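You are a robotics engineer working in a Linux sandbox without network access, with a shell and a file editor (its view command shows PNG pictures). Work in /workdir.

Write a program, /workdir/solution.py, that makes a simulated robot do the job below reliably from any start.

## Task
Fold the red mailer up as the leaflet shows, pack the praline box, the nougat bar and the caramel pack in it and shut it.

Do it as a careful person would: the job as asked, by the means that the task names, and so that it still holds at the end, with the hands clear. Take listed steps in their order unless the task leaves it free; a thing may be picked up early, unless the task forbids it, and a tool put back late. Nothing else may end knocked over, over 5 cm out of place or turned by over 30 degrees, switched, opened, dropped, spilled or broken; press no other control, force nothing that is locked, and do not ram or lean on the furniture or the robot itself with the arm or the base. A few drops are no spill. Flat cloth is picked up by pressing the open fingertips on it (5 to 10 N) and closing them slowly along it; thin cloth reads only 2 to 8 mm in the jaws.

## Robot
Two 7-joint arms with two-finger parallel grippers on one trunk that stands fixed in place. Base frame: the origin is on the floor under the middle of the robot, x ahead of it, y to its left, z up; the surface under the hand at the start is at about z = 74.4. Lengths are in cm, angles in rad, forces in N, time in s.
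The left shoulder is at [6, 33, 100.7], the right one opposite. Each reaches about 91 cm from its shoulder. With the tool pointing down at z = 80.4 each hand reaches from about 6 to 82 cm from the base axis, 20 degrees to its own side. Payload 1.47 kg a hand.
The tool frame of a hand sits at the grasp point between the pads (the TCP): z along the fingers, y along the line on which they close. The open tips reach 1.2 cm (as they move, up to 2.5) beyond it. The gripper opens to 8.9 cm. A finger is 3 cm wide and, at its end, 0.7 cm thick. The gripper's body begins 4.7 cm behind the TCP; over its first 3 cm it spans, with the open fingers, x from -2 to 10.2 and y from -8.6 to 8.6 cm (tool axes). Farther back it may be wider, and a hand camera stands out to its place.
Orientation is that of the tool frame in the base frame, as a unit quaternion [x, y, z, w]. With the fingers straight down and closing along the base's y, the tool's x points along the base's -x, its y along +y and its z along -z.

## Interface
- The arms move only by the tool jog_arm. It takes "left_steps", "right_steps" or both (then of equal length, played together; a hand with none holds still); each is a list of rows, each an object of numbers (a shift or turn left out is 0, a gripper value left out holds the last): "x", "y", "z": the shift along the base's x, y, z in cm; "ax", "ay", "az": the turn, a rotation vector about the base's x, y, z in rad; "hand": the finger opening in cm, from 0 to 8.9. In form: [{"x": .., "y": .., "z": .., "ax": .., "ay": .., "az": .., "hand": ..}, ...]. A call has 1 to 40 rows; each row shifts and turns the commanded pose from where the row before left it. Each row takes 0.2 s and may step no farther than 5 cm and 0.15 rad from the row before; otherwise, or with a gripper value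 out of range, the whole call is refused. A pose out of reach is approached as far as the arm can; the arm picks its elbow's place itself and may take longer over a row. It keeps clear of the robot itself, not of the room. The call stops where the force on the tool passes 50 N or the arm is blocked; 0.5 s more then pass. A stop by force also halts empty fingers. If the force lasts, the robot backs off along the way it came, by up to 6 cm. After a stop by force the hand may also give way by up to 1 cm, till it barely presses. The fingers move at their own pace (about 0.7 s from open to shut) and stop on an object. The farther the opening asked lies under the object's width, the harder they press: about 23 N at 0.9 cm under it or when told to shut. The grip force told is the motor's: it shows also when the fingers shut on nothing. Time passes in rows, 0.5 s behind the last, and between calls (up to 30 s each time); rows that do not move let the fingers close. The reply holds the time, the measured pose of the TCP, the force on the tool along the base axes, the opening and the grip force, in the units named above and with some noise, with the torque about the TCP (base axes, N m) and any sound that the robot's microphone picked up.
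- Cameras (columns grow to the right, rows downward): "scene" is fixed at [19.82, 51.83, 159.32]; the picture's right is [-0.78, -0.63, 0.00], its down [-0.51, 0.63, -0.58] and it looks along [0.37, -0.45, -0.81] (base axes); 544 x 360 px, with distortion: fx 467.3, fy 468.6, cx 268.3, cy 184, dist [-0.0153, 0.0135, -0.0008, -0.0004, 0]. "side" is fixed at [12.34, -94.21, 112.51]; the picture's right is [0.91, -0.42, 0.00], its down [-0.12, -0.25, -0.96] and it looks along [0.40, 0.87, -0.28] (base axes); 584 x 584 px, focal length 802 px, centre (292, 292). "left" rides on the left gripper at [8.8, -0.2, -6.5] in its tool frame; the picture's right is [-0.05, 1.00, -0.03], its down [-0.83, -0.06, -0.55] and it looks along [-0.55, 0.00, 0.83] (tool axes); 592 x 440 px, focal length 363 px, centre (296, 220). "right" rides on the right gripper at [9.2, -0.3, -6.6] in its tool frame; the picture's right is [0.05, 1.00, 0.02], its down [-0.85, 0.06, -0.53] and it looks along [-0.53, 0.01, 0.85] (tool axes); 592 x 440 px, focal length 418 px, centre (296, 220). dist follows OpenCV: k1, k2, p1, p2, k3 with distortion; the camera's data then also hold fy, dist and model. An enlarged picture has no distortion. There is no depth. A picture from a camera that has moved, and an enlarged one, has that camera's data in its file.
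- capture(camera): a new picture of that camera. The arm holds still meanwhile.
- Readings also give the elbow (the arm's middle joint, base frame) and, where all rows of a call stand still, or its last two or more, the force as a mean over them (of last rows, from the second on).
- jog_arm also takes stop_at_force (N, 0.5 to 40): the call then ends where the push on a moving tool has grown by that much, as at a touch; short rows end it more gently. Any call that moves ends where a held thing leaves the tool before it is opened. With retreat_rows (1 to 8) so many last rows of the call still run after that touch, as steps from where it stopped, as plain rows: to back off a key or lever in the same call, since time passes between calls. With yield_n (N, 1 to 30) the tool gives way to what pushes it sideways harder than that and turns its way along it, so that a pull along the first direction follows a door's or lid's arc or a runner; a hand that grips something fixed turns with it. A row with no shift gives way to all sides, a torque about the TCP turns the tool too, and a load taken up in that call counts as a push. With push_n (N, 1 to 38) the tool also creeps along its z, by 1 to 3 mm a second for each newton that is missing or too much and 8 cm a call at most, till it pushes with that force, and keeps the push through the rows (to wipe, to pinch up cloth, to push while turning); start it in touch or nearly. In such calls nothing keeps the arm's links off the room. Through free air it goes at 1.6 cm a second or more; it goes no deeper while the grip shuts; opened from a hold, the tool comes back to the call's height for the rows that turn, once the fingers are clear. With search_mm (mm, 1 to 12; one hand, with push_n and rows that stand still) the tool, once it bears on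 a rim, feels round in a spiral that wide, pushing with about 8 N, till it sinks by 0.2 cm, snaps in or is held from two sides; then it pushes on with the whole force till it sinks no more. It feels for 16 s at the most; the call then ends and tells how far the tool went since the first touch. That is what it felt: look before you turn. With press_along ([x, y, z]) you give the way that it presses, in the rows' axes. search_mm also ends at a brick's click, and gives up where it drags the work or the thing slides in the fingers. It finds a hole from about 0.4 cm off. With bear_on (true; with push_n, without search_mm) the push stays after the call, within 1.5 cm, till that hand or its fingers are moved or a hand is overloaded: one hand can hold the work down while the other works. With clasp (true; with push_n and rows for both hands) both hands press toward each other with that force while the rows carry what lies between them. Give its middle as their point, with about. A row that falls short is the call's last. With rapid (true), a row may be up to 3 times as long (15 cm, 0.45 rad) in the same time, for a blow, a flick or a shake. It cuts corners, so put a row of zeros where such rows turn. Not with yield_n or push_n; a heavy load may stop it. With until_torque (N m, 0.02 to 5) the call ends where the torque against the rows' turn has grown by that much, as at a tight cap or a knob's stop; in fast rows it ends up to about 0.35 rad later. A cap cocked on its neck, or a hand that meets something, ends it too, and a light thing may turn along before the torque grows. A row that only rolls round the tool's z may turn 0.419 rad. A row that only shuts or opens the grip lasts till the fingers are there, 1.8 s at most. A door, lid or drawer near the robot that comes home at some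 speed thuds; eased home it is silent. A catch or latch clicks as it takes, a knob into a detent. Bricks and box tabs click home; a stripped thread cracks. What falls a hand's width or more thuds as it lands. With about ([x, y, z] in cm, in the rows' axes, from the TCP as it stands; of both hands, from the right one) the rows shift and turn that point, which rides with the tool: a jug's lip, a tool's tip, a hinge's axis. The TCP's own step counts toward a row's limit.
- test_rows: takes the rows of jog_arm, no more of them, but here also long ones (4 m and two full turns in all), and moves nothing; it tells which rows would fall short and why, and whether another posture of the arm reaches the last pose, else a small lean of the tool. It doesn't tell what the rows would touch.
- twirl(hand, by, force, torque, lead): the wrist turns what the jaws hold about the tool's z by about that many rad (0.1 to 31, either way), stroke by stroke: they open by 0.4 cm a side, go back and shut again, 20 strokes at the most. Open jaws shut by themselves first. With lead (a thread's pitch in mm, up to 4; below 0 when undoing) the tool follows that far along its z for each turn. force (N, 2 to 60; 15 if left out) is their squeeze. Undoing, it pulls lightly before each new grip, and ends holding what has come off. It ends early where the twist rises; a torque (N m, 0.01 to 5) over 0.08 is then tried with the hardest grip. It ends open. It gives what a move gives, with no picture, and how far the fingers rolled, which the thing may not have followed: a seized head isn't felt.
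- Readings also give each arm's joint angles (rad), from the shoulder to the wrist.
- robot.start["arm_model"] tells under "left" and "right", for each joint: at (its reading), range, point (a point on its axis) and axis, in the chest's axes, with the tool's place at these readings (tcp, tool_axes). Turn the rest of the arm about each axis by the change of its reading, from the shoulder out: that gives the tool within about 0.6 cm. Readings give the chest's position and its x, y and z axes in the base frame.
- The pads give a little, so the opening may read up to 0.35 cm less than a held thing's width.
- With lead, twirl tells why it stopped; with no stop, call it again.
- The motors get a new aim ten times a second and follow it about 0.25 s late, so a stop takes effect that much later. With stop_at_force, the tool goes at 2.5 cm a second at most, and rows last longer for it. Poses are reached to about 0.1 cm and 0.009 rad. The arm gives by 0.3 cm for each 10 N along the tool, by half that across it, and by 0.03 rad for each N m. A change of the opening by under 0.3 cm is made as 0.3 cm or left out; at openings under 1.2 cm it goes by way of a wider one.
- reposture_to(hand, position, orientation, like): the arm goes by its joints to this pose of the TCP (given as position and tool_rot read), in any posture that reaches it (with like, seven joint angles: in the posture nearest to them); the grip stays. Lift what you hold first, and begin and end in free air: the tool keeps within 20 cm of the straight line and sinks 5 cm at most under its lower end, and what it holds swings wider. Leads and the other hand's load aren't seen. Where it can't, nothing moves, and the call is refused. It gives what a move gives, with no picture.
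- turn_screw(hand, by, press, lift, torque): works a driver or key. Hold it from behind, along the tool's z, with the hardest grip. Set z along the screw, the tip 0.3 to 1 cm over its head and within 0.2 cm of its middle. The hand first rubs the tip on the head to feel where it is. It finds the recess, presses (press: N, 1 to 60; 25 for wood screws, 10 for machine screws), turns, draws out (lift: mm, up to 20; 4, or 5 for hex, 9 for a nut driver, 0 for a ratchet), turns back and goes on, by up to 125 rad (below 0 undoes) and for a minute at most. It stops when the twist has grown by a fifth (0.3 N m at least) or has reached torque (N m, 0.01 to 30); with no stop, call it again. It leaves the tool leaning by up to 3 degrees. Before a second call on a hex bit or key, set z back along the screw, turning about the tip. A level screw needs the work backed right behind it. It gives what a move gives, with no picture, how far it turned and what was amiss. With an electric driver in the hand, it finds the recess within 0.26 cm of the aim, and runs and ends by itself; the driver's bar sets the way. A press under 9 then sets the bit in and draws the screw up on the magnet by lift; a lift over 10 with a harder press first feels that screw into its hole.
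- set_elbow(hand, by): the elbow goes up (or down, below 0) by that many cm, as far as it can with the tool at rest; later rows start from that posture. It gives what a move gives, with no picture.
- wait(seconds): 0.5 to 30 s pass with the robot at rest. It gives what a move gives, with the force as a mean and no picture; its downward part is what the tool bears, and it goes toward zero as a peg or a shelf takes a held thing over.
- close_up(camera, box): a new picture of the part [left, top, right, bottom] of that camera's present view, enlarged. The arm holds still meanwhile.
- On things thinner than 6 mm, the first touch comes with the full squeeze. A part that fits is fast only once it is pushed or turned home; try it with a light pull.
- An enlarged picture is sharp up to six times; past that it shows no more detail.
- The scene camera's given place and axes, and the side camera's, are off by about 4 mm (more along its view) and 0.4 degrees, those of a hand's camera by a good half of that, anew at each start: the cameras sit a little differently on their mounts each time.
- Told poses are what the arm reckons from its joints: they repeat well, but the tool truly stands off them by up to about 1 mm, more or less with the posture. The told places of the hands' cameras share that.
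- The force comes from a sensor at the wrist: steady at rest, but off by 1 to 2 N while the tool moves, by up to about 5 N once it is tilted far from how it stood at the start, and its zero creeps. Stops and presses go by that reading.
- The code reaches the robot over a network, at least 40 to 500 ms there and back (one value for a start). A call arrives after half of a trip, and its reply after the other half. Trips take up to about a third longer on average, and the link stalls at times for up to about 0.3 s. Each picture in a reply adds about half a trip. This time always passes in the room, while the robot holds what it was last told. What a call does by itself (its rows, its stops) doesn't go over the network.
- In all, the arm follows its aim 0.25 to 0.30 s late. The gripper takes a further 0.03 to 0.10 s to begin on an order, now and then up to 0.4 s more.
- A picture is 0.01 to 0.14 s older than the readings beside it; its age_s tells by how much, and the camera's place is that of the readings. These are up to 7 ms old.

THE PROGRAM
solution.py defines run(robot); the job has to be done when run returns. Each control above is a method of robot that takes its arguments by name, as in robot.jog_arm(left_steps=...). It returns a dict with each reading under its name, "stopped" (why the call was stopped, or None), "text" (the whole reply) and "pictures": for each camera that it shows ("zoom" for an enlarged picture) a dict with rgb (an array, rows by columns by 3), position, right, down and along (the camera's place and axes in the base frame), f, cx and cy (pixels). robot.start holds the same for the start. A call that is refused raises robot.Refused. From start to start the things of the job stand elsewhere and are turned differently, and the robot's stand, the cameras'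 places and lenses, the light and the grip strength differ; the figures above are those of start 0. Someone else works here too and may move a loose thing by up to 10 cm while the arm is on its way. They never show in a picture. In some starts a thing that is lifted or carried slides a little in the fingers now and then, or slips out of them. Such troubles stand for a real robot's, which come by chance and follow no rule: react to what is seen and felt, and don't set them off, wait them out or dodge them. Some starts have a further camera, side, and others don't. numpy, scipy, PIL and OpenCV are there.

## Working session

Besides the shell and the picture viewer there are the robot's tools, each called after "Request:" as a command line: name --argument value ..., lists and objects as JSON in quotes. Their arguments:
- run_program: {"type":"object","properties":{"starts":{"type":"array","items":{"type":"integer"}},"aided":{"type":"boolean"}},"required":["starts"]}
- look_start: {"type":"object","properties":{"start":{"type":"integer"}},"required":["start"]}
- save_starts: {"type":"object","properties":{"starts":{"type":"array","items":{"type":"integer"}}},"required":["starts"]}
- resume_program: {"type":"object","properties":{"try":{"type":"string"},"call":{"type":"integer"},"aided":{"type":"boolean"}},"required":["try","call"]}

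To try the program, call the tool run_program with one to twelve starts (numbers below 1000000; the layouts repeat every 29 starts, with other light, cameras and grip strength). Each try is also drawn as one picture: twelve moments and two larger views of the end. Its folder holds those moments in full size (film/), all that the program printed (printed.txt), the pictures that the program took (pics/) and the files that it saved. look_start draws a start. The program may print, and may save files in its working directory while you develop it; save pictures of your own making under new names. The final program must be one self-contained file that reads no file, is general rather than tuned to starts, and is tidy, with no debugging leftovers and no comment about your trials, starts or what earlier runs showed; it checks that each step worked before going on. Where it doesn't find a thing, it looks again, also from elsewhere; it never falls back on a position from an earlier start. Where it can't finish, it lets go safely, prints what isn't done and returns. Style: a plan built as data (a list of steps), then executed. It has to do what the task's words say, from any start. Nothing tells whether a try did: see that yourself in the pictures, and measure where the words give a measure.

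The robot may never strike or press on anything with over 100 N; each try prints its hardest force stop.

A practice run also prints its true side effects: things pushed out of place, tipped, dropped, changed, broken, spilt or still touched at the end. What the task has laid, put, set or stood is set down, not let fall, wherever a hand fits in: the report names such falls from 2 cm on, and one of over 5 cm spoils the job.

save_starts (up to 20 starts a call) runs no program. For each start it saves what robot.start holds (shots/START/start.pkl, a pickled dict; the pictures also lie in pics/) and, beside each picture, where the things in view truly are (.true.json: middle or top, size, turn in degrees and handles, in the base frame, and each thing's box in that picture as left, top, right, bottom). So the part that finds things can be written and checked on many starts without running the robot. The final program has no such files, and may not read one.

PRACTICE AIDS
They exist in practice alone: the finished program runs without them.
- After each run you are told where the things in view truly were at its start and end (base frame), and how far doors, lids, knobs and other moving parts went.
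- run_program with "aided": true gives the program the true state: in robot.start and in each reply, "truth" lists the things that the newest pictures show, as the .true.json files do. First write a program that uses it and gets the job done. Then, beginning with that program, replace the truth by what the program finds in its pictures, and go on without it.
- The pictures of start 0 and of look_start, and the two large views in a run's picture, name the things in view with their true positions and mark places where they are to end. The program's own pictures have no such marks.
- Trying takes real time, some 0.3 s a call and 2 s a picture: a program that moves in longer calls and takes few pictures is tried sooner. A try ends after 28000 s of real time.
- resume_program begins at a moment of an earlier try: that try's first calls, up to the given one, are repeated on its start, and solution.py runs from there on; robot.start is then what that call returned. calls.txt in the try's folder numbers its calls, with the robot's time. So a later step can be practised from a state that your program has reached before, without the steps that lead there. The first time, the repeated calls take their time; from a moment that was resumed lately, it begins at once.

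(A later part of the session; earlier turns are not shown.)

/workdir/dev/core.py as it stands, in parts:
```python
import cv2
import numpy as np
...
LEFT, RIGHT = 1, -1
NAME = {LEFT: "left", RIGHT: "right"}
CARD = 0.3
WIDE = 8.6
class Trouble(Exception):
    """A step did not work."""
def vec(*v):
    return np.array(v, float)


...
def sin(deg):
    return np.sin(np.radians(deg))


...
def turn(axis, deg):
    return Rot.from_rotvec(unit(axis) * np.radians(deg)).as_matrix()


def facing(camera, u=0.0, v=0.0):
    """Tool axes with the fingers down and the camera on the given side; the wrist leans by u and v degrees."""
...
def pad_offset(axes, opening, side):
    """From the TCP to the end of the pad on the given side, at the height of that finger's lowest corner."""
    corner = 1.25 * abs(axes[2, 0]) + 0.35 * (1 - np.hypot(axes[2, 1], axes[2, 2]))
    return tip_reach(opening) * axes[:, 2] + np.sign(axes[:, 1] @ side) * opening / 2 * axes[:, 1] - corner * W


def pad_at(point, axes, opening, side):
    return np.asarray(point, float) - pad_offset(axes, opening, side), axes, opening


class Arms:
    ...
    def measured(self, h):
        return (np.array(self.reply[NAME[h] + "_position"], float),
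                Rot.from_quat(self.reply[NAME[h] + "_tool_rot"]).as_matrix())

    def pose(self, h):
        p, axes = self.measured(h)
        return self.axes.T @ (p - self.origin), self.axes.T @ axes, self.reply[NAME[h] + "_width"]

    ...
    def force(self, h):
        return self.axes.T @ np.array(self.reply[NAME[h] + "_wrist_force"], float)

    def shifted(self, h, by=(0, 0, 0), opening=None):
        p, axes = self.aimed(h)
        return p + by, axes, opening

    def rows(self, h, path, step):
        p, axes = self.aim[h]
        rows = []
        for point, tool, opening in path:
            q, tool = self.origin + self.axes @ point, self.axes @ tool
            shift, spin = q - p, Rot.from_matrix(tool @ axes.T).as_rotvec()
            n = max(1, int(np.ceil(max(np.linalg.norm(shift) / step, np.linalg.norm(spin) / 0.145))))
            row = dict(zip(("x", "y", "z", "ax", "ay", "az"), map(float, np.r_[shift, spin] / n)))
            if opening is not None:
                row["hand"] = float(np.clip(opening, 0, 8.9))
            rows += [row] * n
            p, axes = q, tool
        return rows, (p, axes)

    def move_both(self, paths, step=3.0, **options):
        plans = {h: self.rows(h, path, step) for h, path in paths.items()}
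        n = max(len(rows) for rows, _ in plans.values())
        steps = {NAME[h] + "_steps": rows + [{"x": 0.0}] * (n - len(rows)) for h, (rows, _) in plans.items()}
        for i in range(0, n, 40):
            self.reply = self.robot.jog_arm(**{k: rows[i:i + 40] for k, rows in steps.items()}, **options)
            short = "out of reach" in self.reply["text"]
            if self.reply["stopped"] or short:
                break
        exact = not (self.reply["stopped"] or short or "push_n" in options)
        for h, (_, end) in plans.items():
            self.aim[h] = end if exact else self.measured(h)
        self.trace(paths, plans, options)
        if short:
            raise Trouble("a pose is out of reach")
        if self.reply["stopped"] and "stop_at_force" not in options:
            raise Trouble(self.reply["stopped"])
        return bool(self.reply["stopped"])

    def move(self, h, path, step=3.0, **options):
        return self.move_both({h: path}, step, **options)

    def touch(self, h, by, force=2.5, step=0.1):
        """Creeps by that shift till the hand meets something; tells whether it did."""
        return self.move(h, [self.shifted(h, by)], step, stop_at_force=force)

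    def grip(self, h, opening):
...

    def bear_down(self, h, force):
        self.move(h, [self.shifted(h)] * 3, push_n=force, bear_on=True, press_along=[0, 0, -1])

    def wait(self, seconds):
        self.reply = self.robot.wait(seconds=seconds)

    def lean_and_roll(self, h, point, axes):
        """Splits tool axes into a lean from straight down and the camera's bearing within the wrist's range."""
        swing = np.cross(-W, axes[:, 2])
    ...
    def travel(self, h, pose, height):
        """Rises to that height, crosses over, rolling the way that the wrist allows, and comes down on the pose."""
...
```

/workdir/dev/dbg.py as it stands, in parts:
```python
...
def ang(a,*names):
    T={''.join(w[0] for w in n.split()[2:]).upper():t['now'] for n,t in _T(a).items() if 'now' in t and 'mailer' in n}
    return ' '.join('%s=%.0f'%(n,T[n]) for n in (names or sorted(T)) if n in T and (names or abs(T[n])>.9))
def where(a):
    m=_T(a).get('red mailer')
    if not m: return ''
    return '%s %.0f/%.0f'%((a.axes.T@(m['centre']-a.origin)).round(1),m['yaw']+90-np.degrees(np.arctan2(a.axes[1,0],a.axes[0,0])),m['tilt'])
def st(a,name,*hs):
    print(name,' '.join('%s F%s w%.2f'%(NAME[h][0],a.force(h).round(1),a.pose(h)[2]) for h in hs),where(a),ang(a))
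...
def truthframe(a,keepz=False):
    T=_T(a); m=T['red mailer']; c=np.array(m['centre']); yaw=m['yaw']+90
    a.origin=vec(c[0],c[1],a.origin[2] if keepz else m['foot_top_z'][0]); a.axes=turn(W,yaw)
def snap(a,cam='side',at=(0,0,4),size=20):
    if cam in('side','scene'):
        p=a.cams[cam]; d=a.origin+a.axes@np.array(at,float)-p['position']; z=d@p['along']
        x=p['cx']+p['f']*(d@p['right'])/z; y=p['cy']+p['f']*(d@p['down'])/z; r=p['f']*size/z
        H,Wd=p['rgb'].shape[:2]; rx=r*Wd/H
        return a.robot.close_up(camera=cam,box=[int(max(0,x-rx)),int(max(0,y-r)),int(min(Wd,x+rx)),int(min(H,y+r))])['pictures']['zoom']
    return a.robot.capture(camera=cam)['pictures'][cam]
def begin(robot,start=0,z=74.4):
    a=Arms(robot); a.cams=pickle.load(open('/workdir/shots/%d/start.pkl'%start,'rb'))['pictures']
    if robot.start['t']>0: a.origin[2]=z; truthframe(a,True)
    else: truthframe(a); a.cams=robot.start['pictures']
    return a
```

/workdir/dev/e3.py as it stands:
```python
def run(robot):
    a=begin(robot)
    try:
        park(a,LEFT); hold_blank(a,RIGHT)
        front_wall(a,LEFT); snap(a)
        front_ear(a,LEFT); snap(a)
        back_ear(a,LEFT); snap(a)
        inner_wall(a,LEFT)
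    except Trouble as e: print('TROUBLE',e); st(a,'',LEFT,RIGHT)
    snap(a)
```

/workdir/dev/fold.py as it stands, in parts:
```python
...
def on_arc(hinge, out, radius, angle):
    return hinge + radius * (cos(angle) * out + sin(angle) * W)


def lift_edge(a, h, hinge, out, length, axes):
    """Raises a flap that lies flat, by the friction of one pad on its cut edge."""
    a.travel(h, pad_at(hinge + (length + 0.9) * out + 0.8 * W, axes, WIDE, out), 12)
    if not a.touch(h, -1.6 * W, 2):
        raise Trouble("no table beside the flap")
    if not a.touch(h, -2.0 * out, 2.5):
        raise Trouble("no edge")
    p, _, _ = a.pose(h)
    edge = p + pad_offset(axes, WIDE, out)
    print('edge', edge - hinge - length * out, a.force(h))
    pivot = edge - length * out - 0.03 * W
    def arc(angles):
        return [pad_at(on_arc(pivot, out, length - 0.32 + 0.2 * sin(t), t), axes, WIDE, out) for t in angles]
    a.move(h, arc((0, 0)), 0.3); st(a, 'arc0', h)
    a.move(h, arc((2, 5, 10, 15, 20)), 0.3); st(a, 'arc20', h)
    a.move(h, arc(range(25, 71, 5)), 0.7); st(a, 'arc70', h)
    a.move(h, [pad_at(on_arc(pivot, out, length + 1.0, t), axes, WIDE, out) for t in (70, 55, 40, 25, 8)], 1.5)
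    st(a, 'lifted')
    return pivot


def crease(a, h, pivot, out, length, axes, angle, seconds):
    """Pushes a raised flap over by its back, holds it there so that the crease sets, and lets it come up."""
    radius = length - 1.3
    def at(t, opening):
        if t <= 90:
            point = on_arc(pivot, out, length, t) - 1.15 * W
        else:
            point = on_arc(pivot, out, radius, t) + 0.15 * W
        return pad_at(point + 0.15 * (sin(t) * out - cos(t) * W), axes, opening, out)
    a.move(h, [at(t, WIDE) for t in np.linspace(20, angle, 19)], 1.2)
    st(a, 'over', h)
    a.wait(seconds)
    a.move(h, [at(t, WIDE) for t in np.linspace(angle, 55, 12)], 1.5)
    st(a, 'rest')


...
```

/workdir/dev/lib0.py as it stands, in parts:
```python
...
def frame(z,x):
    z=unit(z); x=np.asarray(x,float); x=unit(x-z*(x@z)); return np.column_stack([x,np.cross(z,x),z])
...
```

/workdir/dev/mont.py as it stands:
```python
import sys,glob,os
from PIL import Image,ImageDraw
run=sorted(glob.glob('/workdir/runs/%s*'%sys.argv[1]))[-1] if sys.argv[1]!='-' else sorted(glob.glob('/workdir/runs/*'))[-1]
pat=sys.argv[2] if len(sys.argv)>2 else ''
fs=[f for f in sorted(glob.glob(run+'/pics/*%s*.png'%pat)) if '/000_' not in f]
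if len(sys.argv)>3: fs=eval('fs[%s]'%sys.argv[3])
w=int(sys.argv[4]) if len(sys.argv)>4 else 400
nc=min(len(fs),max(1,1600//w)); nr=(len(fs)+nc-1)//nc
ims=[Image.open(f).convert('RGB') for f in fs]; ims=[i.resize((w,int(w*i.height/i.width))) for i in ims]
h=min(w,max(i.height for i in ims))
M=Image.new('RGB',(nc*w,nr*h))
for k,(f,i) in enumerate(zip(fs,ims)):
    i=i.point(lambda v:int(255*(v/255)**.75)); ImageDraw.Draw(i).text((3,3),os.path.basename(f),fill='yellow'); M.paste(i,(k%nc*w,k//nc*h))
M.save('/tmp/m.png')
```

```bash
cd /workdir && cat > dev/e4.py <<'E'
def run(robot):
    a=begin(robot)
    try:
        h=LEFT
        st(a,'',RIGHT); print(a.pose(RIGHT)[0])
        for i in range(2):
            F=a.force(RIGHT); F[2]=0
            a.move(RIGHT,[a.shifted(RIGHT,F/40)]*3,push_n=20,bear_on=True,press_along=[0,0,-1]); st(a,'null',RIGHT); print(a.pose(RIGHT)[0])
        hinge,out,length,axes=vec(-5.9,6,0),-U,6.9,facing(V,u=-4,v=12); g=WIDE; name='FW'
        a.travel(h, pad_at(hinge + (length + 0.7) * out + 0.8 * W, axes, g, out), 12)
        a.touch(h, -1.6 * W, 3)
        def say():
            F=a.force(h); p=a.pose(h)[0]+pad_offset(axes,g,out)-hinge
            print('[%.2f %.2f F%.1f %.1f %s]'%(np.hypot(p@out,p[2])-length,p[2],F@out,F[2],ang(a,name)),where(a),a.force(RIGHT).round(1),a.reply['t'])
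        say()
        press=dict(push_n=5,press_along=list(a.axes@-out))
        a.move(h,[a.shifted(h,-.5*out)]*2,.2,**press); say()
        for dz in(.15,.2,.4,.8):
            a.move(h,[a.shifted(h,dz*W)],.2,**press); say()
        a.move(h,[a.shifted(h,2*W-.8*out)],.3,**press); say()
    except Trouble as e: print('TROUBLE',e); st(a,'',LEFT,RIGHT)
    snap(a)
E
dev/mk e4.py
```

```text
(no output)
```

Request:
resume_program --try "013_start0" --call 4 --aided true

```text
start 0: the program ran to its end; ended at 35 s after 11 calls; force stops 0; side effects: sweets box is still touched; sweets box back is still touched; picture: runs/015_start0/film.png
truly, at the start (base frame, cm): red mailer middle [42.8, 3.3, 74.5], turned -87.0 degrees; praline box middle [51.5, -40.5, 75.2], turned -27.0 degrees; red mailer inside top [43.2, 3.3, 74.7], turned -87.0 degrees; nougat bar middle [48.7, -27.8, 75.1], turned -26.0 degrees; caramel pack middle [35.9, -27.1, 75.2], turned 119.0 degrees; red mailer front wall middle [33.5, 2.8, 74.5], turned to 0.0 degrees (shut 90.0, open 0.0); red mailer left front ear middle [32.9, 14.4, 74.5], turned to -0.0 degrees (shut 90.0, open 0.0); red mailer left outer wall middle [42.1, 16.1, 74.5], turned to -0.0 degrees (shut 90.0, open 0.0); red mailer back wall middle [52.1, 3.8, 74.5], turned to -0.0 degrees (shut 90.0, open 0.0); red mailer right front ear middle [34.2, -8.8, 74.5], turned to -0.0 degrees (shut 90.0, open 0.0); red mailer right outer wall middle [43.5, -9.5, 74.5], turned to -0.0 degrees (shut 90.0, open 0.0); red mailer left wall top middle [41.9, 19.9, 74.5], turned to 0.0 degrees (shut 90.0, open 0.0); red mailer left back ear middle [51.4, 15.4, 74.5], turned to 0.0 degrees (shut 90.0, open 0.0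); red mailer right wall top middle [43.7, -13.3, 74.5], turned to 0.0 degrees (shut 90.0, open 0.0); red mailer right back ear middle [52.6, -7.8, 74.5], turned to 0.0 degrees (shut 90.0, open 0.0); red mailer left inner wall middle [41.7, 23.6, 74.5], turned to 0.0 degrees (shut 90.0, open 0.0)
truly, at the end (base frame, cm): red mailer middle [42.9, 3.4, 74.5], turned -88.0 degrees; praline box middle [51.5, -40.5, 75.2], turned -27.0 degrees; red mailer inside top [43.3, 3.4, 74.7], turned -88.0 degrees; nougat bar middle [48.7, -27.8, 75.1], turned -26.0 degrees; caramel pack middle [35.9, -27.1, 75.2], turned 119.0 degrees; red mailer right back ear middle [52.6, -7.9, 74.5], turned to 0.0 degrees (shut 90.0, open 0.0); red mailer back wall middle [52.3, 3.8, 74.5], turned to -0.0 degrees (shut 90.0, open 0.0); red mailer left front ear middle [33.2, 14.6, 74.6], turned to -0.0 degrees (shut 90.0, open 0.0); red mailer front wall middle [33.6, 3.0, 74.6], turned to 0.5 degrees (shut 90.0, open 0.0); red mailer right outer wall middle [43.5, -9.4, 74.5], turned to 0.0 degrees (shut 90.0, open 0.0); red mailer left outer wall middle [42.4, 16.2, 74.5], turned to 0.0 degrees (shut 90.0, open 0.0); red mailer right lid wing middle [62.0, -6.6, 74.5], turned to 0.0 degrees (shut 90.0, open 0.0); red mailer right wall top middle [43.6, -13.2, 74.5], turned to -0.0 degrees (shut 90.0, open 0.0); red mailer left wall top middle [42.2, 19.9, 74.5], turned to -0.0 degrees (shut 90.0, open 0.0); red mailer lid middle [61.5, 4.2, 74.5], turned to 0.0 degrees (shut 90.0, open 0.0); red mailer right inner wall middle [43.8, -16.9, 74.5], turned to -0.0 degrees (shut 90.0, open 0.0)
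truly, parts that move: red mailer front wall turns from 90 (shut) to 0 (open) degrees: 0 at the start, 0 to 4 on the way, 0.5 at the end; red mailer left front ear turns from 90 (shut) to 0 (open) degrees: -0 at the start, -0 to -0 on the way, -0 at the end; red mailer left outer wall turns from 90 (shut) to 0 (open) degrees: -0 at the start, -0 to -0 on the way, 0 at the end; red mailer back wall turns from 90 (shut) to 0 (open) degrees: -0 at the start, -0 to -0 on the way, -0 at the end; red mailer right front ear turns from 90 (shut) to 0 (open) degrees: -0 at the start, -0 to -0 on the way, 0 at the end; red mailer right outer wall turns from 90 (shut) to 0 (open) degrees: -0 at the start, -0 to -0 on the way, 0 at the end; red mailer left wall top turns from 90 (shut) to 0 (open) degrees: 0 at the start, 0 to 0 on the way, -0 at the end; red mailer left back ear turns from 90 (shut) to 0 (open) degrees: 0 at the start, 0 to 0 on the way, 0 at the end
 r F[-3.6 -3.4 18.3] w8.44 [0.  0.  0.1] -0/0 
[ 7.24 -6.37  2.01]
null r F[-3.4 -3.2 20.1] w8.48 [0.  0.  0.1] -0/0 
[ 7.24 -6.36  1.98]
null r F[-2.7 -2.5 19.6] w8.48 [0.  0.  0.1] -0/0 
[ 7.19 -6.36  1.99]
[0.77 -0.26 F0.8 0.8 FW=-0] [0.  0.  0.1] -0/0 [-2.7 -1.4 19.2] 25.1
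[-0.09 -0.28 F5.2 2.4 FW=-0] [0.  0.  0.1] -0/0 [-2.7 -1.3 18.7] 26.7
[-0.15 -0.21 F4.0 -0.2 FW=1] [0.  0.  0.1] -0/0 [-2.7 -1.3 19. ] 27.7
[-0.17 -0.01 F3.5 -0.4 FW=2] [ 0.1 -0.   0.1] -0/0 [-2.3 -0.9 18.9] 28.9
[-0.27 0.32 F4.0 -0.6 FW=4] [0.1 0.1 0.1] -0/0 [-2.2 -1.  18.8] 30.3
[-0.52 1.32 F0.6 0.1 FW=0] [0.1 0.1 0.1] -1/0 [-2.2 -0.7 18.8] 31.9
[-1.76 3.32 F0.6 0.2 FW=0] [0.1 0.1 0.1] -1/0 [-2.1 -0.4 18.7] 34.3
```

```bash
cd /workdir && python3 - <<'E'
import re
s=open('dev/core.py').read()
s=s.replace('''    def bear_down(self, h, force):
        self.move(h, [self.shifted(h)] * 3, push_n=force, bear_on=True, press_along=[0, 0, -1])
''','''    def bear_down(self, h, force):
        """Keeps pressing straight down, with the sideways strain taken out."""
        press = dict(push_n=force, bear_on=True, press_along=[0, 0, -1])
        idle = self.force(h)
        self.move(h, [self.shifted(h)] * 3, **press)
        strain = (self.force(h) - idle) * (1, 1, 0)
        self.move(h, [self.shifted(h, strain / 15)] * 3, **press)
''')
open('dev/core.py','w').write(s)
s=open('dev/fold.py').read()
i=s.index('def lift_edge'); j=s.index('def crease')
s=s[:i]+'''def lift_edge(a, h, hinge, out, length, axes):
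    """Raises a flap that lies flat, by the friction of one pad on its cut edge."""
    def at(radius, angle=0.0, up=0.0):
        return pad_at(on_arc(hinge, out, radius, angle) + up * W, axes, WIDE, out)
    a.travel(h, at(length - 1.2, up=1.1), 12)
    idle = a.force(h)
    if not a.touch(h, -1.6 * W, 3):
        raise Trouble("no flap under the finger")
    hinge = hinge + ((a.pose(h)[0] + pad_offset(axes, WIDE, out))[2] - CARD - 0.03) * W
    a.move(h, [at(length - 1.2, up=0.6), at(length + 0.7, up=0.6), at(length + 0.7), at(length + 0.7)], 1)
    bite = 0.3
    for _ in range(5):
        a.move(h, [at(length - bite)], 0.3)
        push = (a.force(h) - idle) @ out
        print('z %.2f bite %.2f'%(hinge[2],bite), (a.force(h)-idle).round(1), end=' ')
        if push > 4:
            break
        bite += (5.2 - push) / 14
    else:
        raise Trouble("no edge")
    a.move(h, [at(length - bite + 0.15 * sin(t), t) for t in (1, 2, 4, 7, 10, *range(15, 71, 5))], 0.7); st(a, 'arc70', h)
    a.move(h, [at(length + 1.0, t) for t in (70, 55, 40, 25, 8)], 1.5)
    st(a, 'lifted')
    return hinge


'''+s[j:]
open('dev/fold.py','w').write(s)
s=open('dev/core.py').read()
i=s.index('    def move_both'); j=s.index('    def move(self')
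s=s[:i]+'''    def move_both(self, paths, step=3.0, **options):
        """Plays the paths together; tells whether a touch ended them early."""
        poses = {h: self.spread(h, path, step) for h, path in paths.items()}
        done, total = 0, max(map(len, poses.values()))
        while done < total:
            batch = {h: [path[min(i, len(path) - 1)] for i in range(done, min(done + 40, total))] for h, path in poses.items()}
            self.reply = self.robot.jog_arm(**{NAME[h] + "_steps": self.rows(h, batch[h]) for h in batch}, **options)
            self.trace(paths, None, options)
            why, short = self.reply["stopped"], "out of reach" in self.reply["text"]
            for h in batch:
                self.aim[h] = self.measured(h) if why or short or "push_n" in options else batch[h][-1][:2]
            if short:
                raise Trouble("a pose is out of reach")
            if why and "left the tool" in why:
                done += int(re.search(r"row (\\d+)", why).group(1))
                rest = {h: [(self.axes.T @ (p - self.origin), self.axes.T @ axes, opening)
                            for p, axes, opening in path[min(done, len(path)) - 1:]] for h, path in poses.items()}
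                return self.move_both(rest, step * 1.01, **options)
            if why and "as much as was asked" not in why:
                raise Trouble(why)
            if why:
                return True
            done += 40
        return False

'''+s[j:]
i=s.index('    def rows'); j=s.index('    def move_both')
s=s[:i]+'''    def spread(self, h, path, step):
        """Fills a path in with poses no farther apart than a row may go, in the base frame."""
        p, axes = self.aim[h]
        poses = []
        for point, tool, opening in path:
            q, tool = self.origin + self.axes @ point, self.axes @ tool
            spin = Rot.from_matrix(tool @ axes.T).as_rotvec()
            n = max(1, int(np.ceil(max(np.linalg.norm(q - p) / step, np.linalg.norm(spin) / 0.145))))
            poses += [(p + t * (q - p), Rot.from_rotvec(t * spin).as_matrix() @ axes, opening) for t in np.arange(1, n + 1) / n]
            p, axes = q, tool
        return poses

    def rows(self, h, poses):
        p, axes = self.aim[h]
        rows = []
        for q, tool, opening in poses:
            change = np.r_[q - p, Rot.from_matrix(tool @ axes.T).as_rotvec()]
            rows.append(dict(zip(("x", "y", "z", "ax", "ay", "az"), map(float, change))))
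            if opening is not None:
                rows[-1]["hand"] = float(np.clip(opening, 0, 8.9))
            p, axes = q, tool
        return rows

'''+s[j:]
s=s.replace('import cv2','import re\n\nimport cv2')
open('dev/core.py','w').write(s)
E
dev/mk e3.py
```

```text
(no output)
```

Request:
run_program --starts '[0]' --aided true

```text
start 0: the program ran to its end; ended at 130 s after 49 calls; force stops 0; side effects: sweets box is still touched; sweets box back is still touched; picture: runs/016_start0/film.png
truly, at the start (base frame, cm): red mailer middle [42.8, 3.3, 74.5], turned -87.0 degrees; praline box middle [51.5, -40.5, 75.2], turned -27.0 degrees; red mailer inside top [43.2, 3.3, 74.7], turned -87.0 degrees; nougat bar middle [48.7, -27.8, 75.1], turned -26.0 degrees; caramel pack middle [35.9, -27.1, 75.2], turned 119.0 degrees; red mailer front wall middle [33.5, 2.8, 74.5], turned to 0.0 degrees (shut 90.0, open 0.0); red mailer left front ear middle [32.9, 14.4, 74.5], turned to -0.0 degrees (shut 90.0, open 0.0); red mailer left outer wall middle [42.1, 16.1, 74.5], turned to -0.0 degrees (shut 90.0, open 0.0); red mailer back wall middle [52.1, 3.8, 74.5], turned to -0.0 degrees (shut 90.0, open 0.0); red mailer right front ear middle [34.2, -8.8, 74.5], turned to -0.0 degrees (shut 90.0, open 0.0); red mailer right outer wall middle [43.5, -9.5, 74.5], turned to -0.0 degrees (shut 90.0, open 0.0); red mailer left wall top middle [41.9, 19.9, 74.5], turned to 0.0 degrees (shut 90.0, open 0.0); red mailer left back ear middle [51.4, 15.4, 74.5], turned to 0.0 degrees (shut 90.0, open 0.0); red mailer right wall top middle [43.7, -13.3, 74.5], turned to 0.0 degrees (shut 90.0, open 0.0); red mailer right back ear middle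 [52.6, -7.8, 74.5], turned to 0.0 degrees (shut 90.0, open 0.0); red mailer left inner wall middle [41.7, 23.6, 74.5], turned to 0.0 degrees (shut 90.0, open 0.0)
truly, at the end (base frame, cm): red mailer middle [42.9, 3.2, 74.5], turned -87.0 degrees; praline box middle [51.5, -40.5, 75.2], turned -27.0 degrees; red mailer inside top [43.3, 3.3, 74.7], turned -87.0 degrees; nougat bar middle [48.7, -27.8, 75.1], turned -26.0 degrees; caramel pack middle [35.9, -27.1, 75.2], turned 119.0 degrees; red mailer left inner wall middle [41.9, 20.5, 78.0], turned to 75.6 degrees (shut 90.0, open 0.0); red mailer right back ear middle [52.7, -7.9, 74.5], turned to 0.0 degrees (shut 90.0, open 0.0); red mailer back wall middle [52.2, 3.7, 74.5], turned to -0.0 degrees (shut 90.0, open 0.0); red mailer left wall top middle [42.0, 19.8, 74.6], turned to 7.7 degrees (shut 90.0, open 0.0); red mailer right outer wall middle [43.6, -9.5, 74.5], turned to 0.0 degrees (shut 90.0, open 0.0); red mailer left outer wall middle [42.2, 16.0, 74.5], turned to 0.0 degrees (shut 90.0, open 0.0); red mailer right lid wing middle [62.0, -6.5, 74.5], turned to 0.0 degrees (shut 90.0, open 0.0); red mailer right wall top middle [43.8, -13.3, 74.5], turned to -0.0 degrees (shut 90.0, open 0.0); red mailer lid middle [61.4, 4.2, 74.5], turned to 0.0 degrees (shut 90.0, open 0.0); red mailer left front ear middle [33.0, 14.3, 74.5], turned to -0.0 degrees (shut 90.0, open 0.0); red mailer left back ear middle [51.6, 12.2, 77.1], turned to 101.7 degrees (shut 90.0, open 0.0)
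truly, parts that move: red mailer front wall turns from 90 (shut) to 0 (open) degrees: 0 at the start, 0 to 0.2 on the way, 0.2 at the end; red mailer left front ear turns from 90 (shut) to 0 (open) degrees: -0 at the start, -0 to -0 on the way, -0 at the end; red mailer left outer wall turns from 90 (shut) to 0 (open) degrees: -0 at the start, -0 to 1.4 on the way, 0 at the end; red mailer back wall turns from 90 (shut) to 0 (open) degrees: -0 at the start, -0 to -0 on the way, -0 at the end; red mailer right front ear turns from 90 (shut) to 0 (open) degrees: -0 at the start, -0 to -0 on the way, -0 at the end; red mailer right outer wall turns from 90 (shut) to 0 (open) degrees: -0 at the start, -0 to -0 on the way, 0 at the end; red mailer left wall top turns from 90 (shut) to 0 (open) degrees: 0 at the start, 0 to 17.9 on the way, 7.7 at the end; red mailer left back ear turns from 90 (shut) to 0 (open) degrees: 0 at the start, 0 to 172 on the way, 101.7 at the end
hold r F[-2.4  0.2 19.1] w8.44 [0.  0.  0.1] -0/0 
z 0.02 bite 0.30 [-3.7  0.1  0.6] z 0.02 bite 0.41 [-5.5  0.6  1.6] arc70 l F[-0.8  0.   0.6] w8.60 [0.1 0.1 0.1] -0/0 
lifted  [0.1 0.1 0.1] -0/0 
over l F[-0.9  0.1  0.7] w8.60 [0.1 0.1 0.1] -0/0 
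rest  [ 0.1 -0.   0.1] -0/0 
(-1, 4) l F[-0.8  0.   0.7] w8.60 [ 0.1 -0.   0.1] -0/0 
(1, 3.6) l F[-0.9  0.1  0.5] w8.60 [ 0.1 -0.   0.1] -0/0 
(2.5, 2.6) l F[-0.7  0.2  0.6] w8.60 [ 0.1 -0.   0.1] -0/0 
(3.0, 1.0) l F[-1.   0.3  0.5] w8.60 [ 0.1 -0.   0.1] -0/0 
(3.0, -1) l F[-0.8  0.1  0.5] w8.60 [ 0.1 -0.   0.1] -0/0 
(2.6, -3.0) l F[-0.9  0.2  0.7] w8.60 [ 0.1 -0.   0.1] -0/0 
mid l F[-0.8  0.1  0.2] w3.96 [ 0.1 -0.   0.1] -0/0 
squeeze l F[-0.7  0.1  0.4] w1.16 [ 0.1 -0.   0.1] -0/0 
rest  [ 0.1 -0.   0.1] -0/0 
z 0.03 bite 0.30 [0.5 2.8 2.2] z 0.03 bite 0.47 [0.9 4.8 1.3] arc70 l F[-2.1  3.9  5.3] w8.80 [ 0.1 -0.   0.1] -0/0 LBE=67
lifted  [ 0.1 -0.   0.1] -0/0 LBE=31
over l F[-1.8  1.6  3.9] w8.68 [ 0.1 -0.   0.1] -0/0 LBE=172
rest  [ 0.1 -0.   0.1] -0/0 LBE=102
z -0.07 bite 0.30 [-12.3  11.8  30.9] arc70 l F[-2.5  5.   7.2] w8.84 [ 0.1 -0.1  0.1] -0/0 LBE=102 LIW=50 LWT=17
lifted  [ 0.1 -0.1  0.1] -0/0 LBE=102 LIW=20 LWT=5
over l F[-0.7  1.4  2.6] w8.63 [ 0.1 -0.1  0.1] -0/0 LBE=102 LIW=137 LOW=1 LWT=18
rest  [ 0.1 -0.1  0.1] -0/0 LBE=102 LIW=76 LWT=8
```

View /workdir/runs/016_start0/film.png

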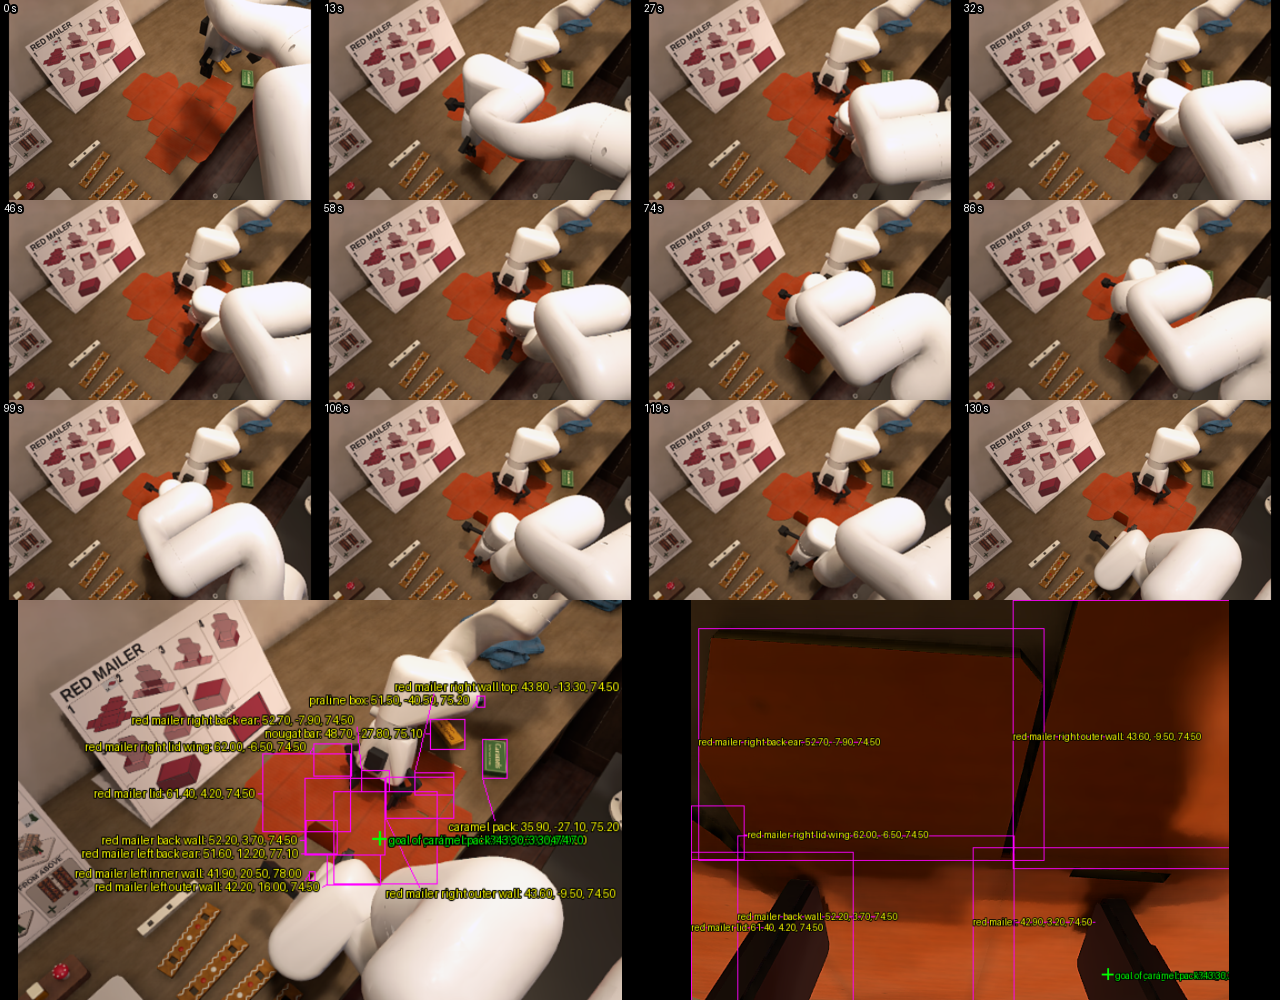

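```bash
cd /workdir && tr '\n' ';' < runs/016_start0/calls.txt; ls runs/016_start0/film
```

```text
1 6.1 s jog_arm;2 10.9 s jog_arm;3 13.4 s jog_arm;4 14.8 s jog_arm;5 16.2 s jog_arm;6 20.4 s jog_arm;7 23.3 s jog_arm;8 25.1 s jog_arm;9 26.7 s jog_arm;10 27.7 s jog_arm;11 31.9 s jog_arm;12 34.5 s jog_arm;13 39.3 s jog_arm;14 43.1 s wait;15 46.3 s jog_arm;16 46.5 s close_up;17 49.9 s jog_arm;18 51.2 s jog_arm;19 52.6 s jog_arm;20 53.9 s jog_arm;21 55.0 s jog_arm;22 56.3 s jog_arm;23 57.7 s jog_arm;24 59.0 s jog_arm;25 60.8 s jog_arm;26 66.6 s wait;27 69.0 s jog_arm;28 69.2 s close_up;29 73.9 s jog_arm;30 77.0 s jog_arm;31 78.8 s jog_arm;32 80.4 s jog_arm;33 81.4 s jog_arm;34 85.6 s jog_arm;35 88.2 s jog_arm;36 93.2 s jog_arm;37 98.9 s wait;38 102.1 s jog_arm;39 102.5 s close_up;40 105.7 s jog_arm;41 108.4 s jog_arm;42 110.2 s jog_arm;43 111.8 s jog_arm;44 116.0 s jog_arm;45 118.6 s jog_arm;46 124.2 s jog_arm;47 126.0 s wait;48 129.2 s jog_arm;49 129.4 s close_up;00_0s.png
01_13s.png
02_27s.png
03_32s.png
04_46s.png
05_58s.png
06_74s.png
07_86s.png
08_99s.png
09_106s.png
10_119s.png
11_130s.png
```

```bash
cd /workdir && cat > dev/e4.py <<'E'
def run(robot):
    a=begin(robot)
    h=LEFT
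    snap(a,'left'); snap(a,'side',(-12.8,3,1),5)
    a.aim[h]=a.measured(h)
    for i in range(6):
        a.move(h,[a.shifted(h,.08*W)],.3)
        print((a.pose(h)[0]+pad_offset(a.pose(h)[1],WIDE,-U)).round(2),end=' '); st(a,'',LEFT,RIGHT)
        if i in(1,5): snap(a,'side',(-12.8,3,1),5)
E
dev/mk e4.py
```

```text
(no output)
```

Request:
resume_program --try "016_start0" --call 10 --aided true

```text
start 0: the program ran to its end; ended at 35 s after 10 calls; force stops 0; side effects: sweets box is still touched; sweets box front is still touched; sweets box back is still touched; picture: runs/017_start0/film.png
truly, at the start (base frame, cm): red mailer middle [42.8, 3.3, 74.5], turned -87.0 degrees; praline box middle [51.5, -40.5, 75.2], turned -27.0 degrees; red mailer inside top [43.2, 3.3, 74.7], turned -87.0 degrees; nougat bar middle [48.7, -27.8, 75.1], turned -26.0 degrees; caramel pack middle [35.9, -27.1, 75.2], turned 119.0 degrees; red mailer front wall middle [33.5, 2.8, 74.5], turned to 0.0 degrees (shut 90.0, open 0.0); red mailer left front ear middle [32.9, 14.4, 74.5], turned to -0.0 degrees (shut 90.0, open 0.0); red mailer left outer wall middle [42.1, 16.1, 74.5], turned to -0.0 degrees (shut 90.0, open 0.0); red mailer back wall middle [52.1, 3.8, 74.5], turned to -0.0 degrees (shut 90.0, open 0.0); red mailer right front ear middle [34.2, -8.8, 74.5], turned to -0.0 degrees (shut 90.0, open 0.0); red mailer right outer wall middle [43.5, -9.5, 74.5], turned to -0.0 degrees (shut 90.0, open 0.0); red mailer left wall top middle [41.9, 19.9, 74.5], turned to 0.0 degrees (shut 90.0, open 0.0); red mailer left back ear middle [51.4, 15.4, 74.5], turned to 0.0 degrees (shut 90.0, open 0.0); red mailer right wall top middle [43.7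, -13.3, 74.5], turned to 0.0 degrees (shut 90.0, open 0.0); red mailer right back ear middle [52.6, -7.8, 74.5], turned to 0.0 degrees (shut 90.0, open 0.0); red mailer left inner wall middle [41.7, 23.6, 74.5], turned to 0.0 degrees (shut 90.0, open 0.0)
truly, at the end (base frame, cm): red mailer middle [42.9, 3.3, 74.5], turned -87.0 degrees; praline box middle [51.5, -40.5, 75.2], turned -27.0 degrees; red mailer inside top [43.3, 3.3, 74.7], turned -87.0 degrees; nougat bar middle [48.7, -27.8, 75.1], turned -26.0 degrees; caramel pack middle [35.9, -27.1, 75.2], turned 119.0 degrees; red mailer front wall middle [33.6, 2.9, 74.7], turned to 3.0 degrees (shut 90.0, open 0.0); red mailer right back ear middle [52.6, -7.8, 74.5], turned to 0.0 degrees (shut 90.0, open 0.0); red mailer back wall middle [52.2, 3.8, 74.5], turned to -0.0 degrees (shut 90.0, open 0.0); red mailer left front ear middle [33.1, 14.5, 74.7], turned to 0.0 degrees (shut 90.0, open 0.0); red mailer right outer wall middle [43.5, -9.5, 74.5], turned to 0.0 degrees (shut 90.0, open 0.0); red mailer right lid wing middle [61.9, -6.5, 74.5], turned to 0.0 degrees (shut 90.0, open 0.0); red mailer right wall top middle [43.7, -13.2, 74.5], turned to -0.0 degrees (shut 90.0, open 0.0); red mailer left outer wall middle [42.3, 16.1, 74.5], turned to -0.0 degrees (shut 90.0, open 0.0); red mailer lid middle [61.4, 4.2, 74.5], turned to 0.0 degrees (shut 90.0, open 0.0); red mailer right front ear middle [34.2, -8.7, 74.7], turned to 0.0 degrees (shut 90.0, open 0.0); red mailer right inner wall middle [43.8, -17.0, 74.5], turned to -0.0 degrees (shut 90.0, open 0.0)
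truly, parts that move: red mailer front wall turns from 90 (shut) to 0 (open) degrees: 0 at the start, 0 to 3 on the way, 3 at the end; red mailer left front ear turns from 90 (shut) to 0 (open) degrees: -0 at the start, -0 to -0 on the way, 0 at the end; red mailer left outer wall turns from 90 (shut) to 0 (open) degrees: -0 at the start, -0 to -0 on the way, -0 at the end; red mailer back wall turns from 90 (shut) to 0 (open) degrees: -0 at the start, -0 to -0 on the way, -0 at the end; red mailer right front ear turns from 90 (shut) to 0 (open) degrees: -0 at the start, -0 to -0 on the way, 0 at the end; red mailer right outer wall turns from 90 (shut) to 0 (open) degrees: -0 at the start, -0 to -0 on the way, 0 at the end; red mailer left wall top turns from 90 (shut) to 0 (open) degrees: 0 at the start, 0 to 0 on the way, -0 at the end; red mailer left back ear turns from 90 (shut) to 0 (open) degrees: 0 at the start, 0 to 0 on the way, 0 at the end
[-12.65   2.98  -0.04]  l F[-5.4  1.1  1.1] w8.72 r F[-2.3  0.2 19.2] w8.44 [0.  0.  0.1] -0/0 
[-12.65   3.01   0.04]  l F[-5.2  1.2  0.5] w8.68 r F[-2.2  0.4 19.2] w8.44 [ 0.1 -0.   0.1] -0/0 
[-12.66   3.02   0.14]  l F[-5.2  0.9  0.1] w8.68 r F[-2.   0.6 19.1] w8.44 [ 0.1 -0.   0.1] -0/0 FW=1
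[-12.62   3.01   0.25]  l F[-5.2  0.7 -0.2] w8.68 r F[-1.9  0.5 19.3] w8.44 [ 0.1 -0.   0.1] -0/0 FW=2
[-12.61   3.02   0.25]  l F[-5.1  1.  -0.2] w8.68 r F[-2.2  0.3 19.4] w8.44 [ 0.1 -0.   0.1] -0/0 FW=2
[-12.62   3.02   0.32]  l F[-4.7  0.9 -0.3] w8.68 r F[-2.1  0.4 19.4] w8.44 [ 0.1 -0.   0.1] -0/0 FW=3
```

```bash
cd /workdir && python3 dev/mont.py - '' : 400
```

```text
(no output)
```

View /tmp/m.png

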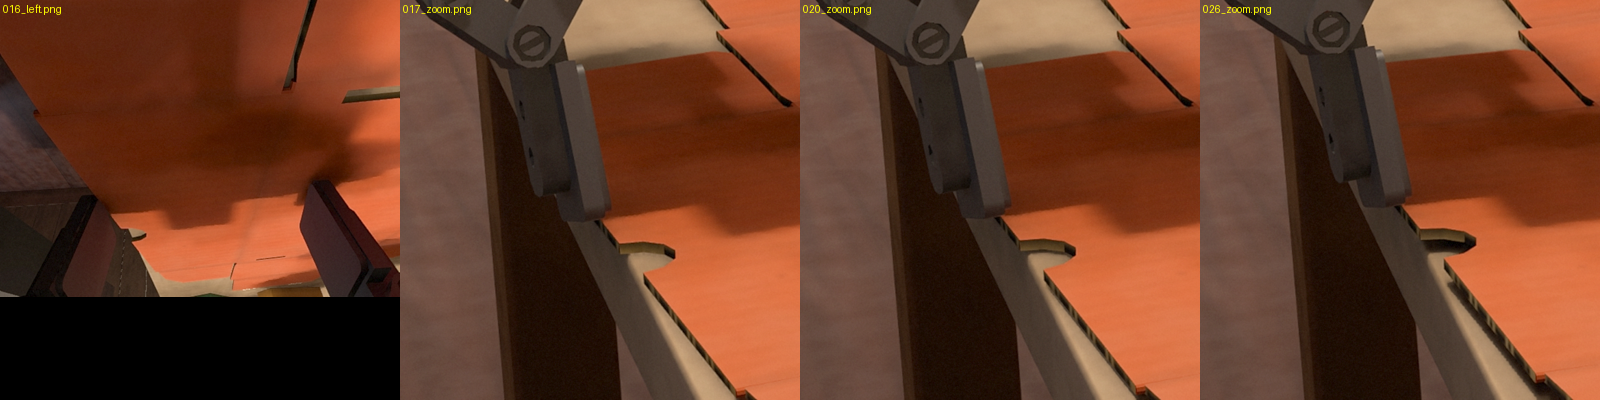

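```bash
cd /workdir && cat > dev/e4.py <<'E'
def trial(a,h,name,hinge,out,length,axes,want,step,dz=-0.03,g=WIDE,top=9):
    truthframe(a,True); a.axes=turn(W,3)
    def at(radius, angle=0.0, up=0.0):
        return pad_at(on_arc(hinge, out, radius, angle) + up * W, axes, g, out)
    a.travel(h, at(length - 1.2, up=0.9), 4)
    idle = a.force(h)
    a.touch(h, -1.6 * W, 3)
    hinge = hinge + ((a.pose(h)[0] + pad_offset(axes, g, out))[2] - CARD + dz) * W
    a.move(h, [at(length - 1.2, up=0.6), at(length + 0.7, up=0.6), at(length + 0.7), at(length + 0.7)], 1)
    f0=(a.force(h)-idle)[2]
    bite = 0.25
    for _ in range(5):
        a.move(h, [at(length - bite)], 0.3)
        push = (a.force(h) - idle) @ out
        if push > want-.7: break
        bite += (want+.3 - push) / 14
    F=a.force(h)-idle
    a.move(h, [at(length - bite, t) for t in (top/2,top)], step)
    G=a.force(h)-idle
    print('z%.2f f0 %.1f bite%.2f F%.1f %.1f -> F%.1f %.1f'%(hinge[2],f0,bite,F@out,F[2],G@out,G[2]),ang(a,name),where(a))
    a.move(h,[at(length+1,top)],1)
def run(robot):
    a=begin(robot)
    h=LEFT
    for v,lu,lv,want,step in[(3,3.5,18,5,.12),(3,3.5,18,5,.04),(3,3.5,18,3,.04),(3,7,18,5,.12),(6,5,0,5,.12),(6,5,8,5,.3),(6,5,18,5,.3),(-2.5,5,18,5,.3)][:7]:
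        print(v,lu,lv,want,step,end=': ')
        trial(a,h,'FW',vec(-5.9,v,0),-U,6.9,facing(V,u=-lu,v=lv),want,step)
    for lu,lv,want,step in[(-15,4,5,.3),(-15,4,3,.3),(-15,8,3,.1),(-25,4,4,.1),(-15,4,7,.1),(-15,12,4,.1)]:
        print(lu,lv,want,step,end=': ')
        trial(a,h,'LBE',vec(9.5,9,0),V,5.45,facing(U,u=lu,v=lv),want,step)
    for u,lu,lv,want,step in[(0.6,-15,3.5,5,.3),(0,0,5,5,.3),(0,-15,6,4,.1)]:
        print(u,lu,lv,want,step,end=': ')
        trial(a,h,'LIW',vec(u,16.92,0),V,6.73,facing(U,u=lu,v=lv),want,step)
E
dev/mk e4.py
```

```text
(no output)
```

Request:
resume_program --try "016_start0" --call 6 --aided true

```text
start 0: the program ran to its end; ended at 224 s after 115 calls; force stops 0; side effects: sweets box is still touched; sweets box back is still touched; picture: runs/018_start0/film.png
truly, at the start (base frame, cm): red mailer middle [42.8, 3.3, 74.5], turned -87.0 degrees; praline box middle [51.5, -40.5, 75.2], turned -27.0 degrees; red mailer inside top [43.2, 3.3, 74.7], turned -87.0 degrees; nougat bar middle [48.7, -27.8, 75.1], turned -26.0 degrees; caramel pack middle [35.9, -27.1, 75.2], turned 119.0 degrees; red mailer front wall middle [33.5, 2.8, 74.5], turned to 0.0 degrees (shut 90.0, open 0.0); red mailer left front ear middle [32.9, 14.4, 74.5], turned to -0.0 degrees (shut 90.0, open 0.0); red mailer left outer wall middle [42.1, 16.1, 74.5], turned to -0.0 degrees (shut 90.0, open 0.0); red mailer back wall middle [52.1, 3.8, 74.5], turned to -0.0 degrees (shut 90.0, open 0.0); red mailer right front ear middle [34.2, -8.8, 74.5], turned to -0.0 degrees (shut 90.0, open 0.0); red mailer right outer wall middle [43.5, -9.5, 74.5], turned to -0.0 degrees (shut 90.0, open 0.0); red mailer left wall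 top middle [41.9, 19.9, 74.5], turned to 0.0 degrees (shut 90.0, open 0.0); red mailer left back ear middle [51.4, 15.4, 74.5], turned to 0.0 degrees (shut 90.0, open 0.0); red mailer right wall top middle [43.7, -13.3, 74.5], turned to 0.0 degrees (shut 90.0, open 0.0); red mailer right back ear middle [52.6, -7.8, 74.5], turned to 0.0 degrees (shut 90.0, open 0.0); red mailer left inner wall middle [41.7, 23.6, 74.5], turned to 0.0 degrees (shut 90.0, open 0.0)
truly, at the end (base frame, cm): red mailer middle [43.1, 3.3, 74.5], turned -88.0 degrees; praline box middle [51.5, -40.5, 75.2], turned -27.0 degrees; red mailer inside top [43.5, 3.3, 74.7], turned -88.0 degrees; nougat bar middle [48.7, -27.8, 75.1], turned -26.0 degrees; caramel pack middle [35.9, -27.1, 75.2], turned 119.0 degrees; red mailer left inner wall middle [42.4, 23.6, 74.8], turned to 1.2 degrees (shut 90.0, open 0.0); red mailer left wall top middle [42.5, 19.9, 74.6], turned to 1.1 degrees (shut 90.0, open 0.0); red mailer right back ear middle [52.8, -8.0, 74.5], turned to 0.0 degrees (shut 90.0, open 0.0); red mailer back wall middle [52.5, 3.6, 74.5], turned to -0.0 degrees (shut 90.0, open 0.0); red mailer left outer wall middle [42.6, 16.1, 74.6], turned to 0.4 degrees (shut 90.0, open 0.0); red mailer right outer wall middle [43.6, -9.5, 74.5], turned to 0.0 degrees (shut 90.0, open 0.0); red mailer right lid wing middle [62.1, -6.8, 74.5], turned to 0.1 degrees (shut 90.0, open 0.0); red mailer right wall top middle [43.8, -13.3, 74.5], turned to -0.0 degrees (shut 90.0, open 0.0); red mailer left front ear middle [33.5, 14.6, 74.5], turned to -0.0 degrees (shut 90.0, open 0.0); red mailer lid middle [61.7, 4.0, 74.5], turned to 0.0 degrees (shut 90.0, open 0.0); red mailer left back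 ear middle [51.9, 15.3, 74.5], turned to 0.2 degrees (shut 90.0, open 0.0)
truly, parts that move: red mailer front wall turns from 90 (shut) to 0 (open) degrees: 0 at the start, 0 to 7.2 on the way, 0.1 at the end; red mailer left front ear turns from 90 (shut) to 0 (open) degrees: -0 at the start, -0 to -0 on the way, -0 at the end; red mailer left outer wall turns from 90 (shut) to 0 (open) degrees: -0 at the start, -0 to 1.5 on the way, 0.4 at the end; red mailer back wall turns from 90 (shut) to 0 (open) degrees: -0 at the start, -0 to -0 on the way, -0 at the end; red mailer right front ear turns from 90 (shut) to 0 (open) degrees: -0 at the start, -0 to -0 on the way, 0 at the end; red mailer right outer wall turns from 90 (shut) to 0 (open) degrees: -0 at the start, -0 to -0 on the way, 0 at the end; red mailer left wall top turns from 90 (shut) to 0 (open) degrees: 0 at the start, 0 to 3.1 on the way, 1.1 at the end; red mailer left back ear turns from 90 (shut) to 0 (open) degrees: 0 at the start, 0 to 7.1 on the way, 0.2 at the end
3 3.5 18 5 0.12: z0.04 f0 0.1 bite0.35 F4.6 -0.4 -> F-0.1 0.0 FW=0 [ 0.1 -0.   0.1] -0/0
3 3.5 18 5 0.04: z0.05 f0 -0.3 bite0.41 F5.2 1.3 -> F4.0 -1.6 FW=7 [0.1 0.1 0.1] -1/0
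3 3.5 18 3 0.04: z0.06 f0 0.1 bite0.25 F3.3 0.6 -> F-0.0 -0.1 FW=1 [0.  0.  0.1] -1/0
3 7 18 5 0.12: z0.10 f0 -0.2 bite0.45 F5.7 1.1 -> F4.2 -1.7 FW=7 [ 0.1 -0.   0.1] -1/0
6 5 0 5 0.12: z0.01 f0 -0.1 bite0.46 F5.6 0.4 -> F4.2 -1.4 FW=7 [0.  0.  0.1] -1/0
6 5 8 5 0.3: z0.03 f0 0.1 bite0.52 F5.2 -0.3 -> F4.1 -0.8 FW=7 [0.1 0.1 0.1] -1/0
6 5 18 5 0.3: z0.07 f0 0.3 bite0.48 F5.0 0.3 -> F3.5 -1.1 FW=7 [0.  0.  0.1] -2/0
-15 4 5 0.3: z0.06 f0 1.6 bite0.62 F5.2 1.0 -> F4.9 0.0 LBE=7 [0.  0.  0.1] -2/0
-15 4 3 0.3: z0.07 f0 1.4 bite0.39 F3.0 2.3 -> F3.8 -0.1 LBE=7 [0.  0.  0.1] -2/0
-15 8 3 0.1: z0.09 f0 1.7 bite0.42 F3.2 2.8 -> F2.9 -0.3 LBE=7 [0.  0.  0.1] -2/0
-25 4 4 0.1: z0.08 f0 1.5 bite0.56 F3.9 1.4 -> F4.8 -0.2 LBE=6 [0.  0.  0.1] -1/0
-15 4 7 0.1: z0.07 f0 1.5 bite0.87 F6.6 1.6 -> F6.3 0.0 LBE=7 [0.  0.  0.1] -1/0
-15 12 4 0.1: z0.11 f0 2.0 bite0.44 F3.3 2.6 -> F3.3 -0.6 LBE=7 [0.  0.  0.1] -1/0
0.6 -15 3.5 5 0.3: z0.06 f0 1.1 bite0.41 F6.2 0.3 -> F6.0 0.2 LIW=3 [0.  0.  0.1] -1/0
0 0 5 5 0.3: z-0.00 f0 2.2 bite0.38 F5.7 0.9 -> F5.4 0.3 LIW=3 [-0.1 -0.1  0.1] -1/0
0 -15 6 4 0.1: z0.09 f0 1.5 bite0.25 F3.4 1.9 -> F4.3 0.0 LIW=2 [0.  0.  0.1] -1/0
```

```bash
cd /workdir && cat > dev/e4.py <<'E'
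def run(robot):
    a=begin(robot)
    h=LEFT
    print(a.reply['text'][:900])
    print((a.pose(h)[0]+pad_offset(a.pose(h)[1],WIDE,V)).round(2),a.pose(h)[1])
    snap(a,'left'); snap(a,'side',(0,22,6),12); snap(a,'scene',(0,22,6),25)
E
dev/mk e4.py
```

```text
(no output)
```

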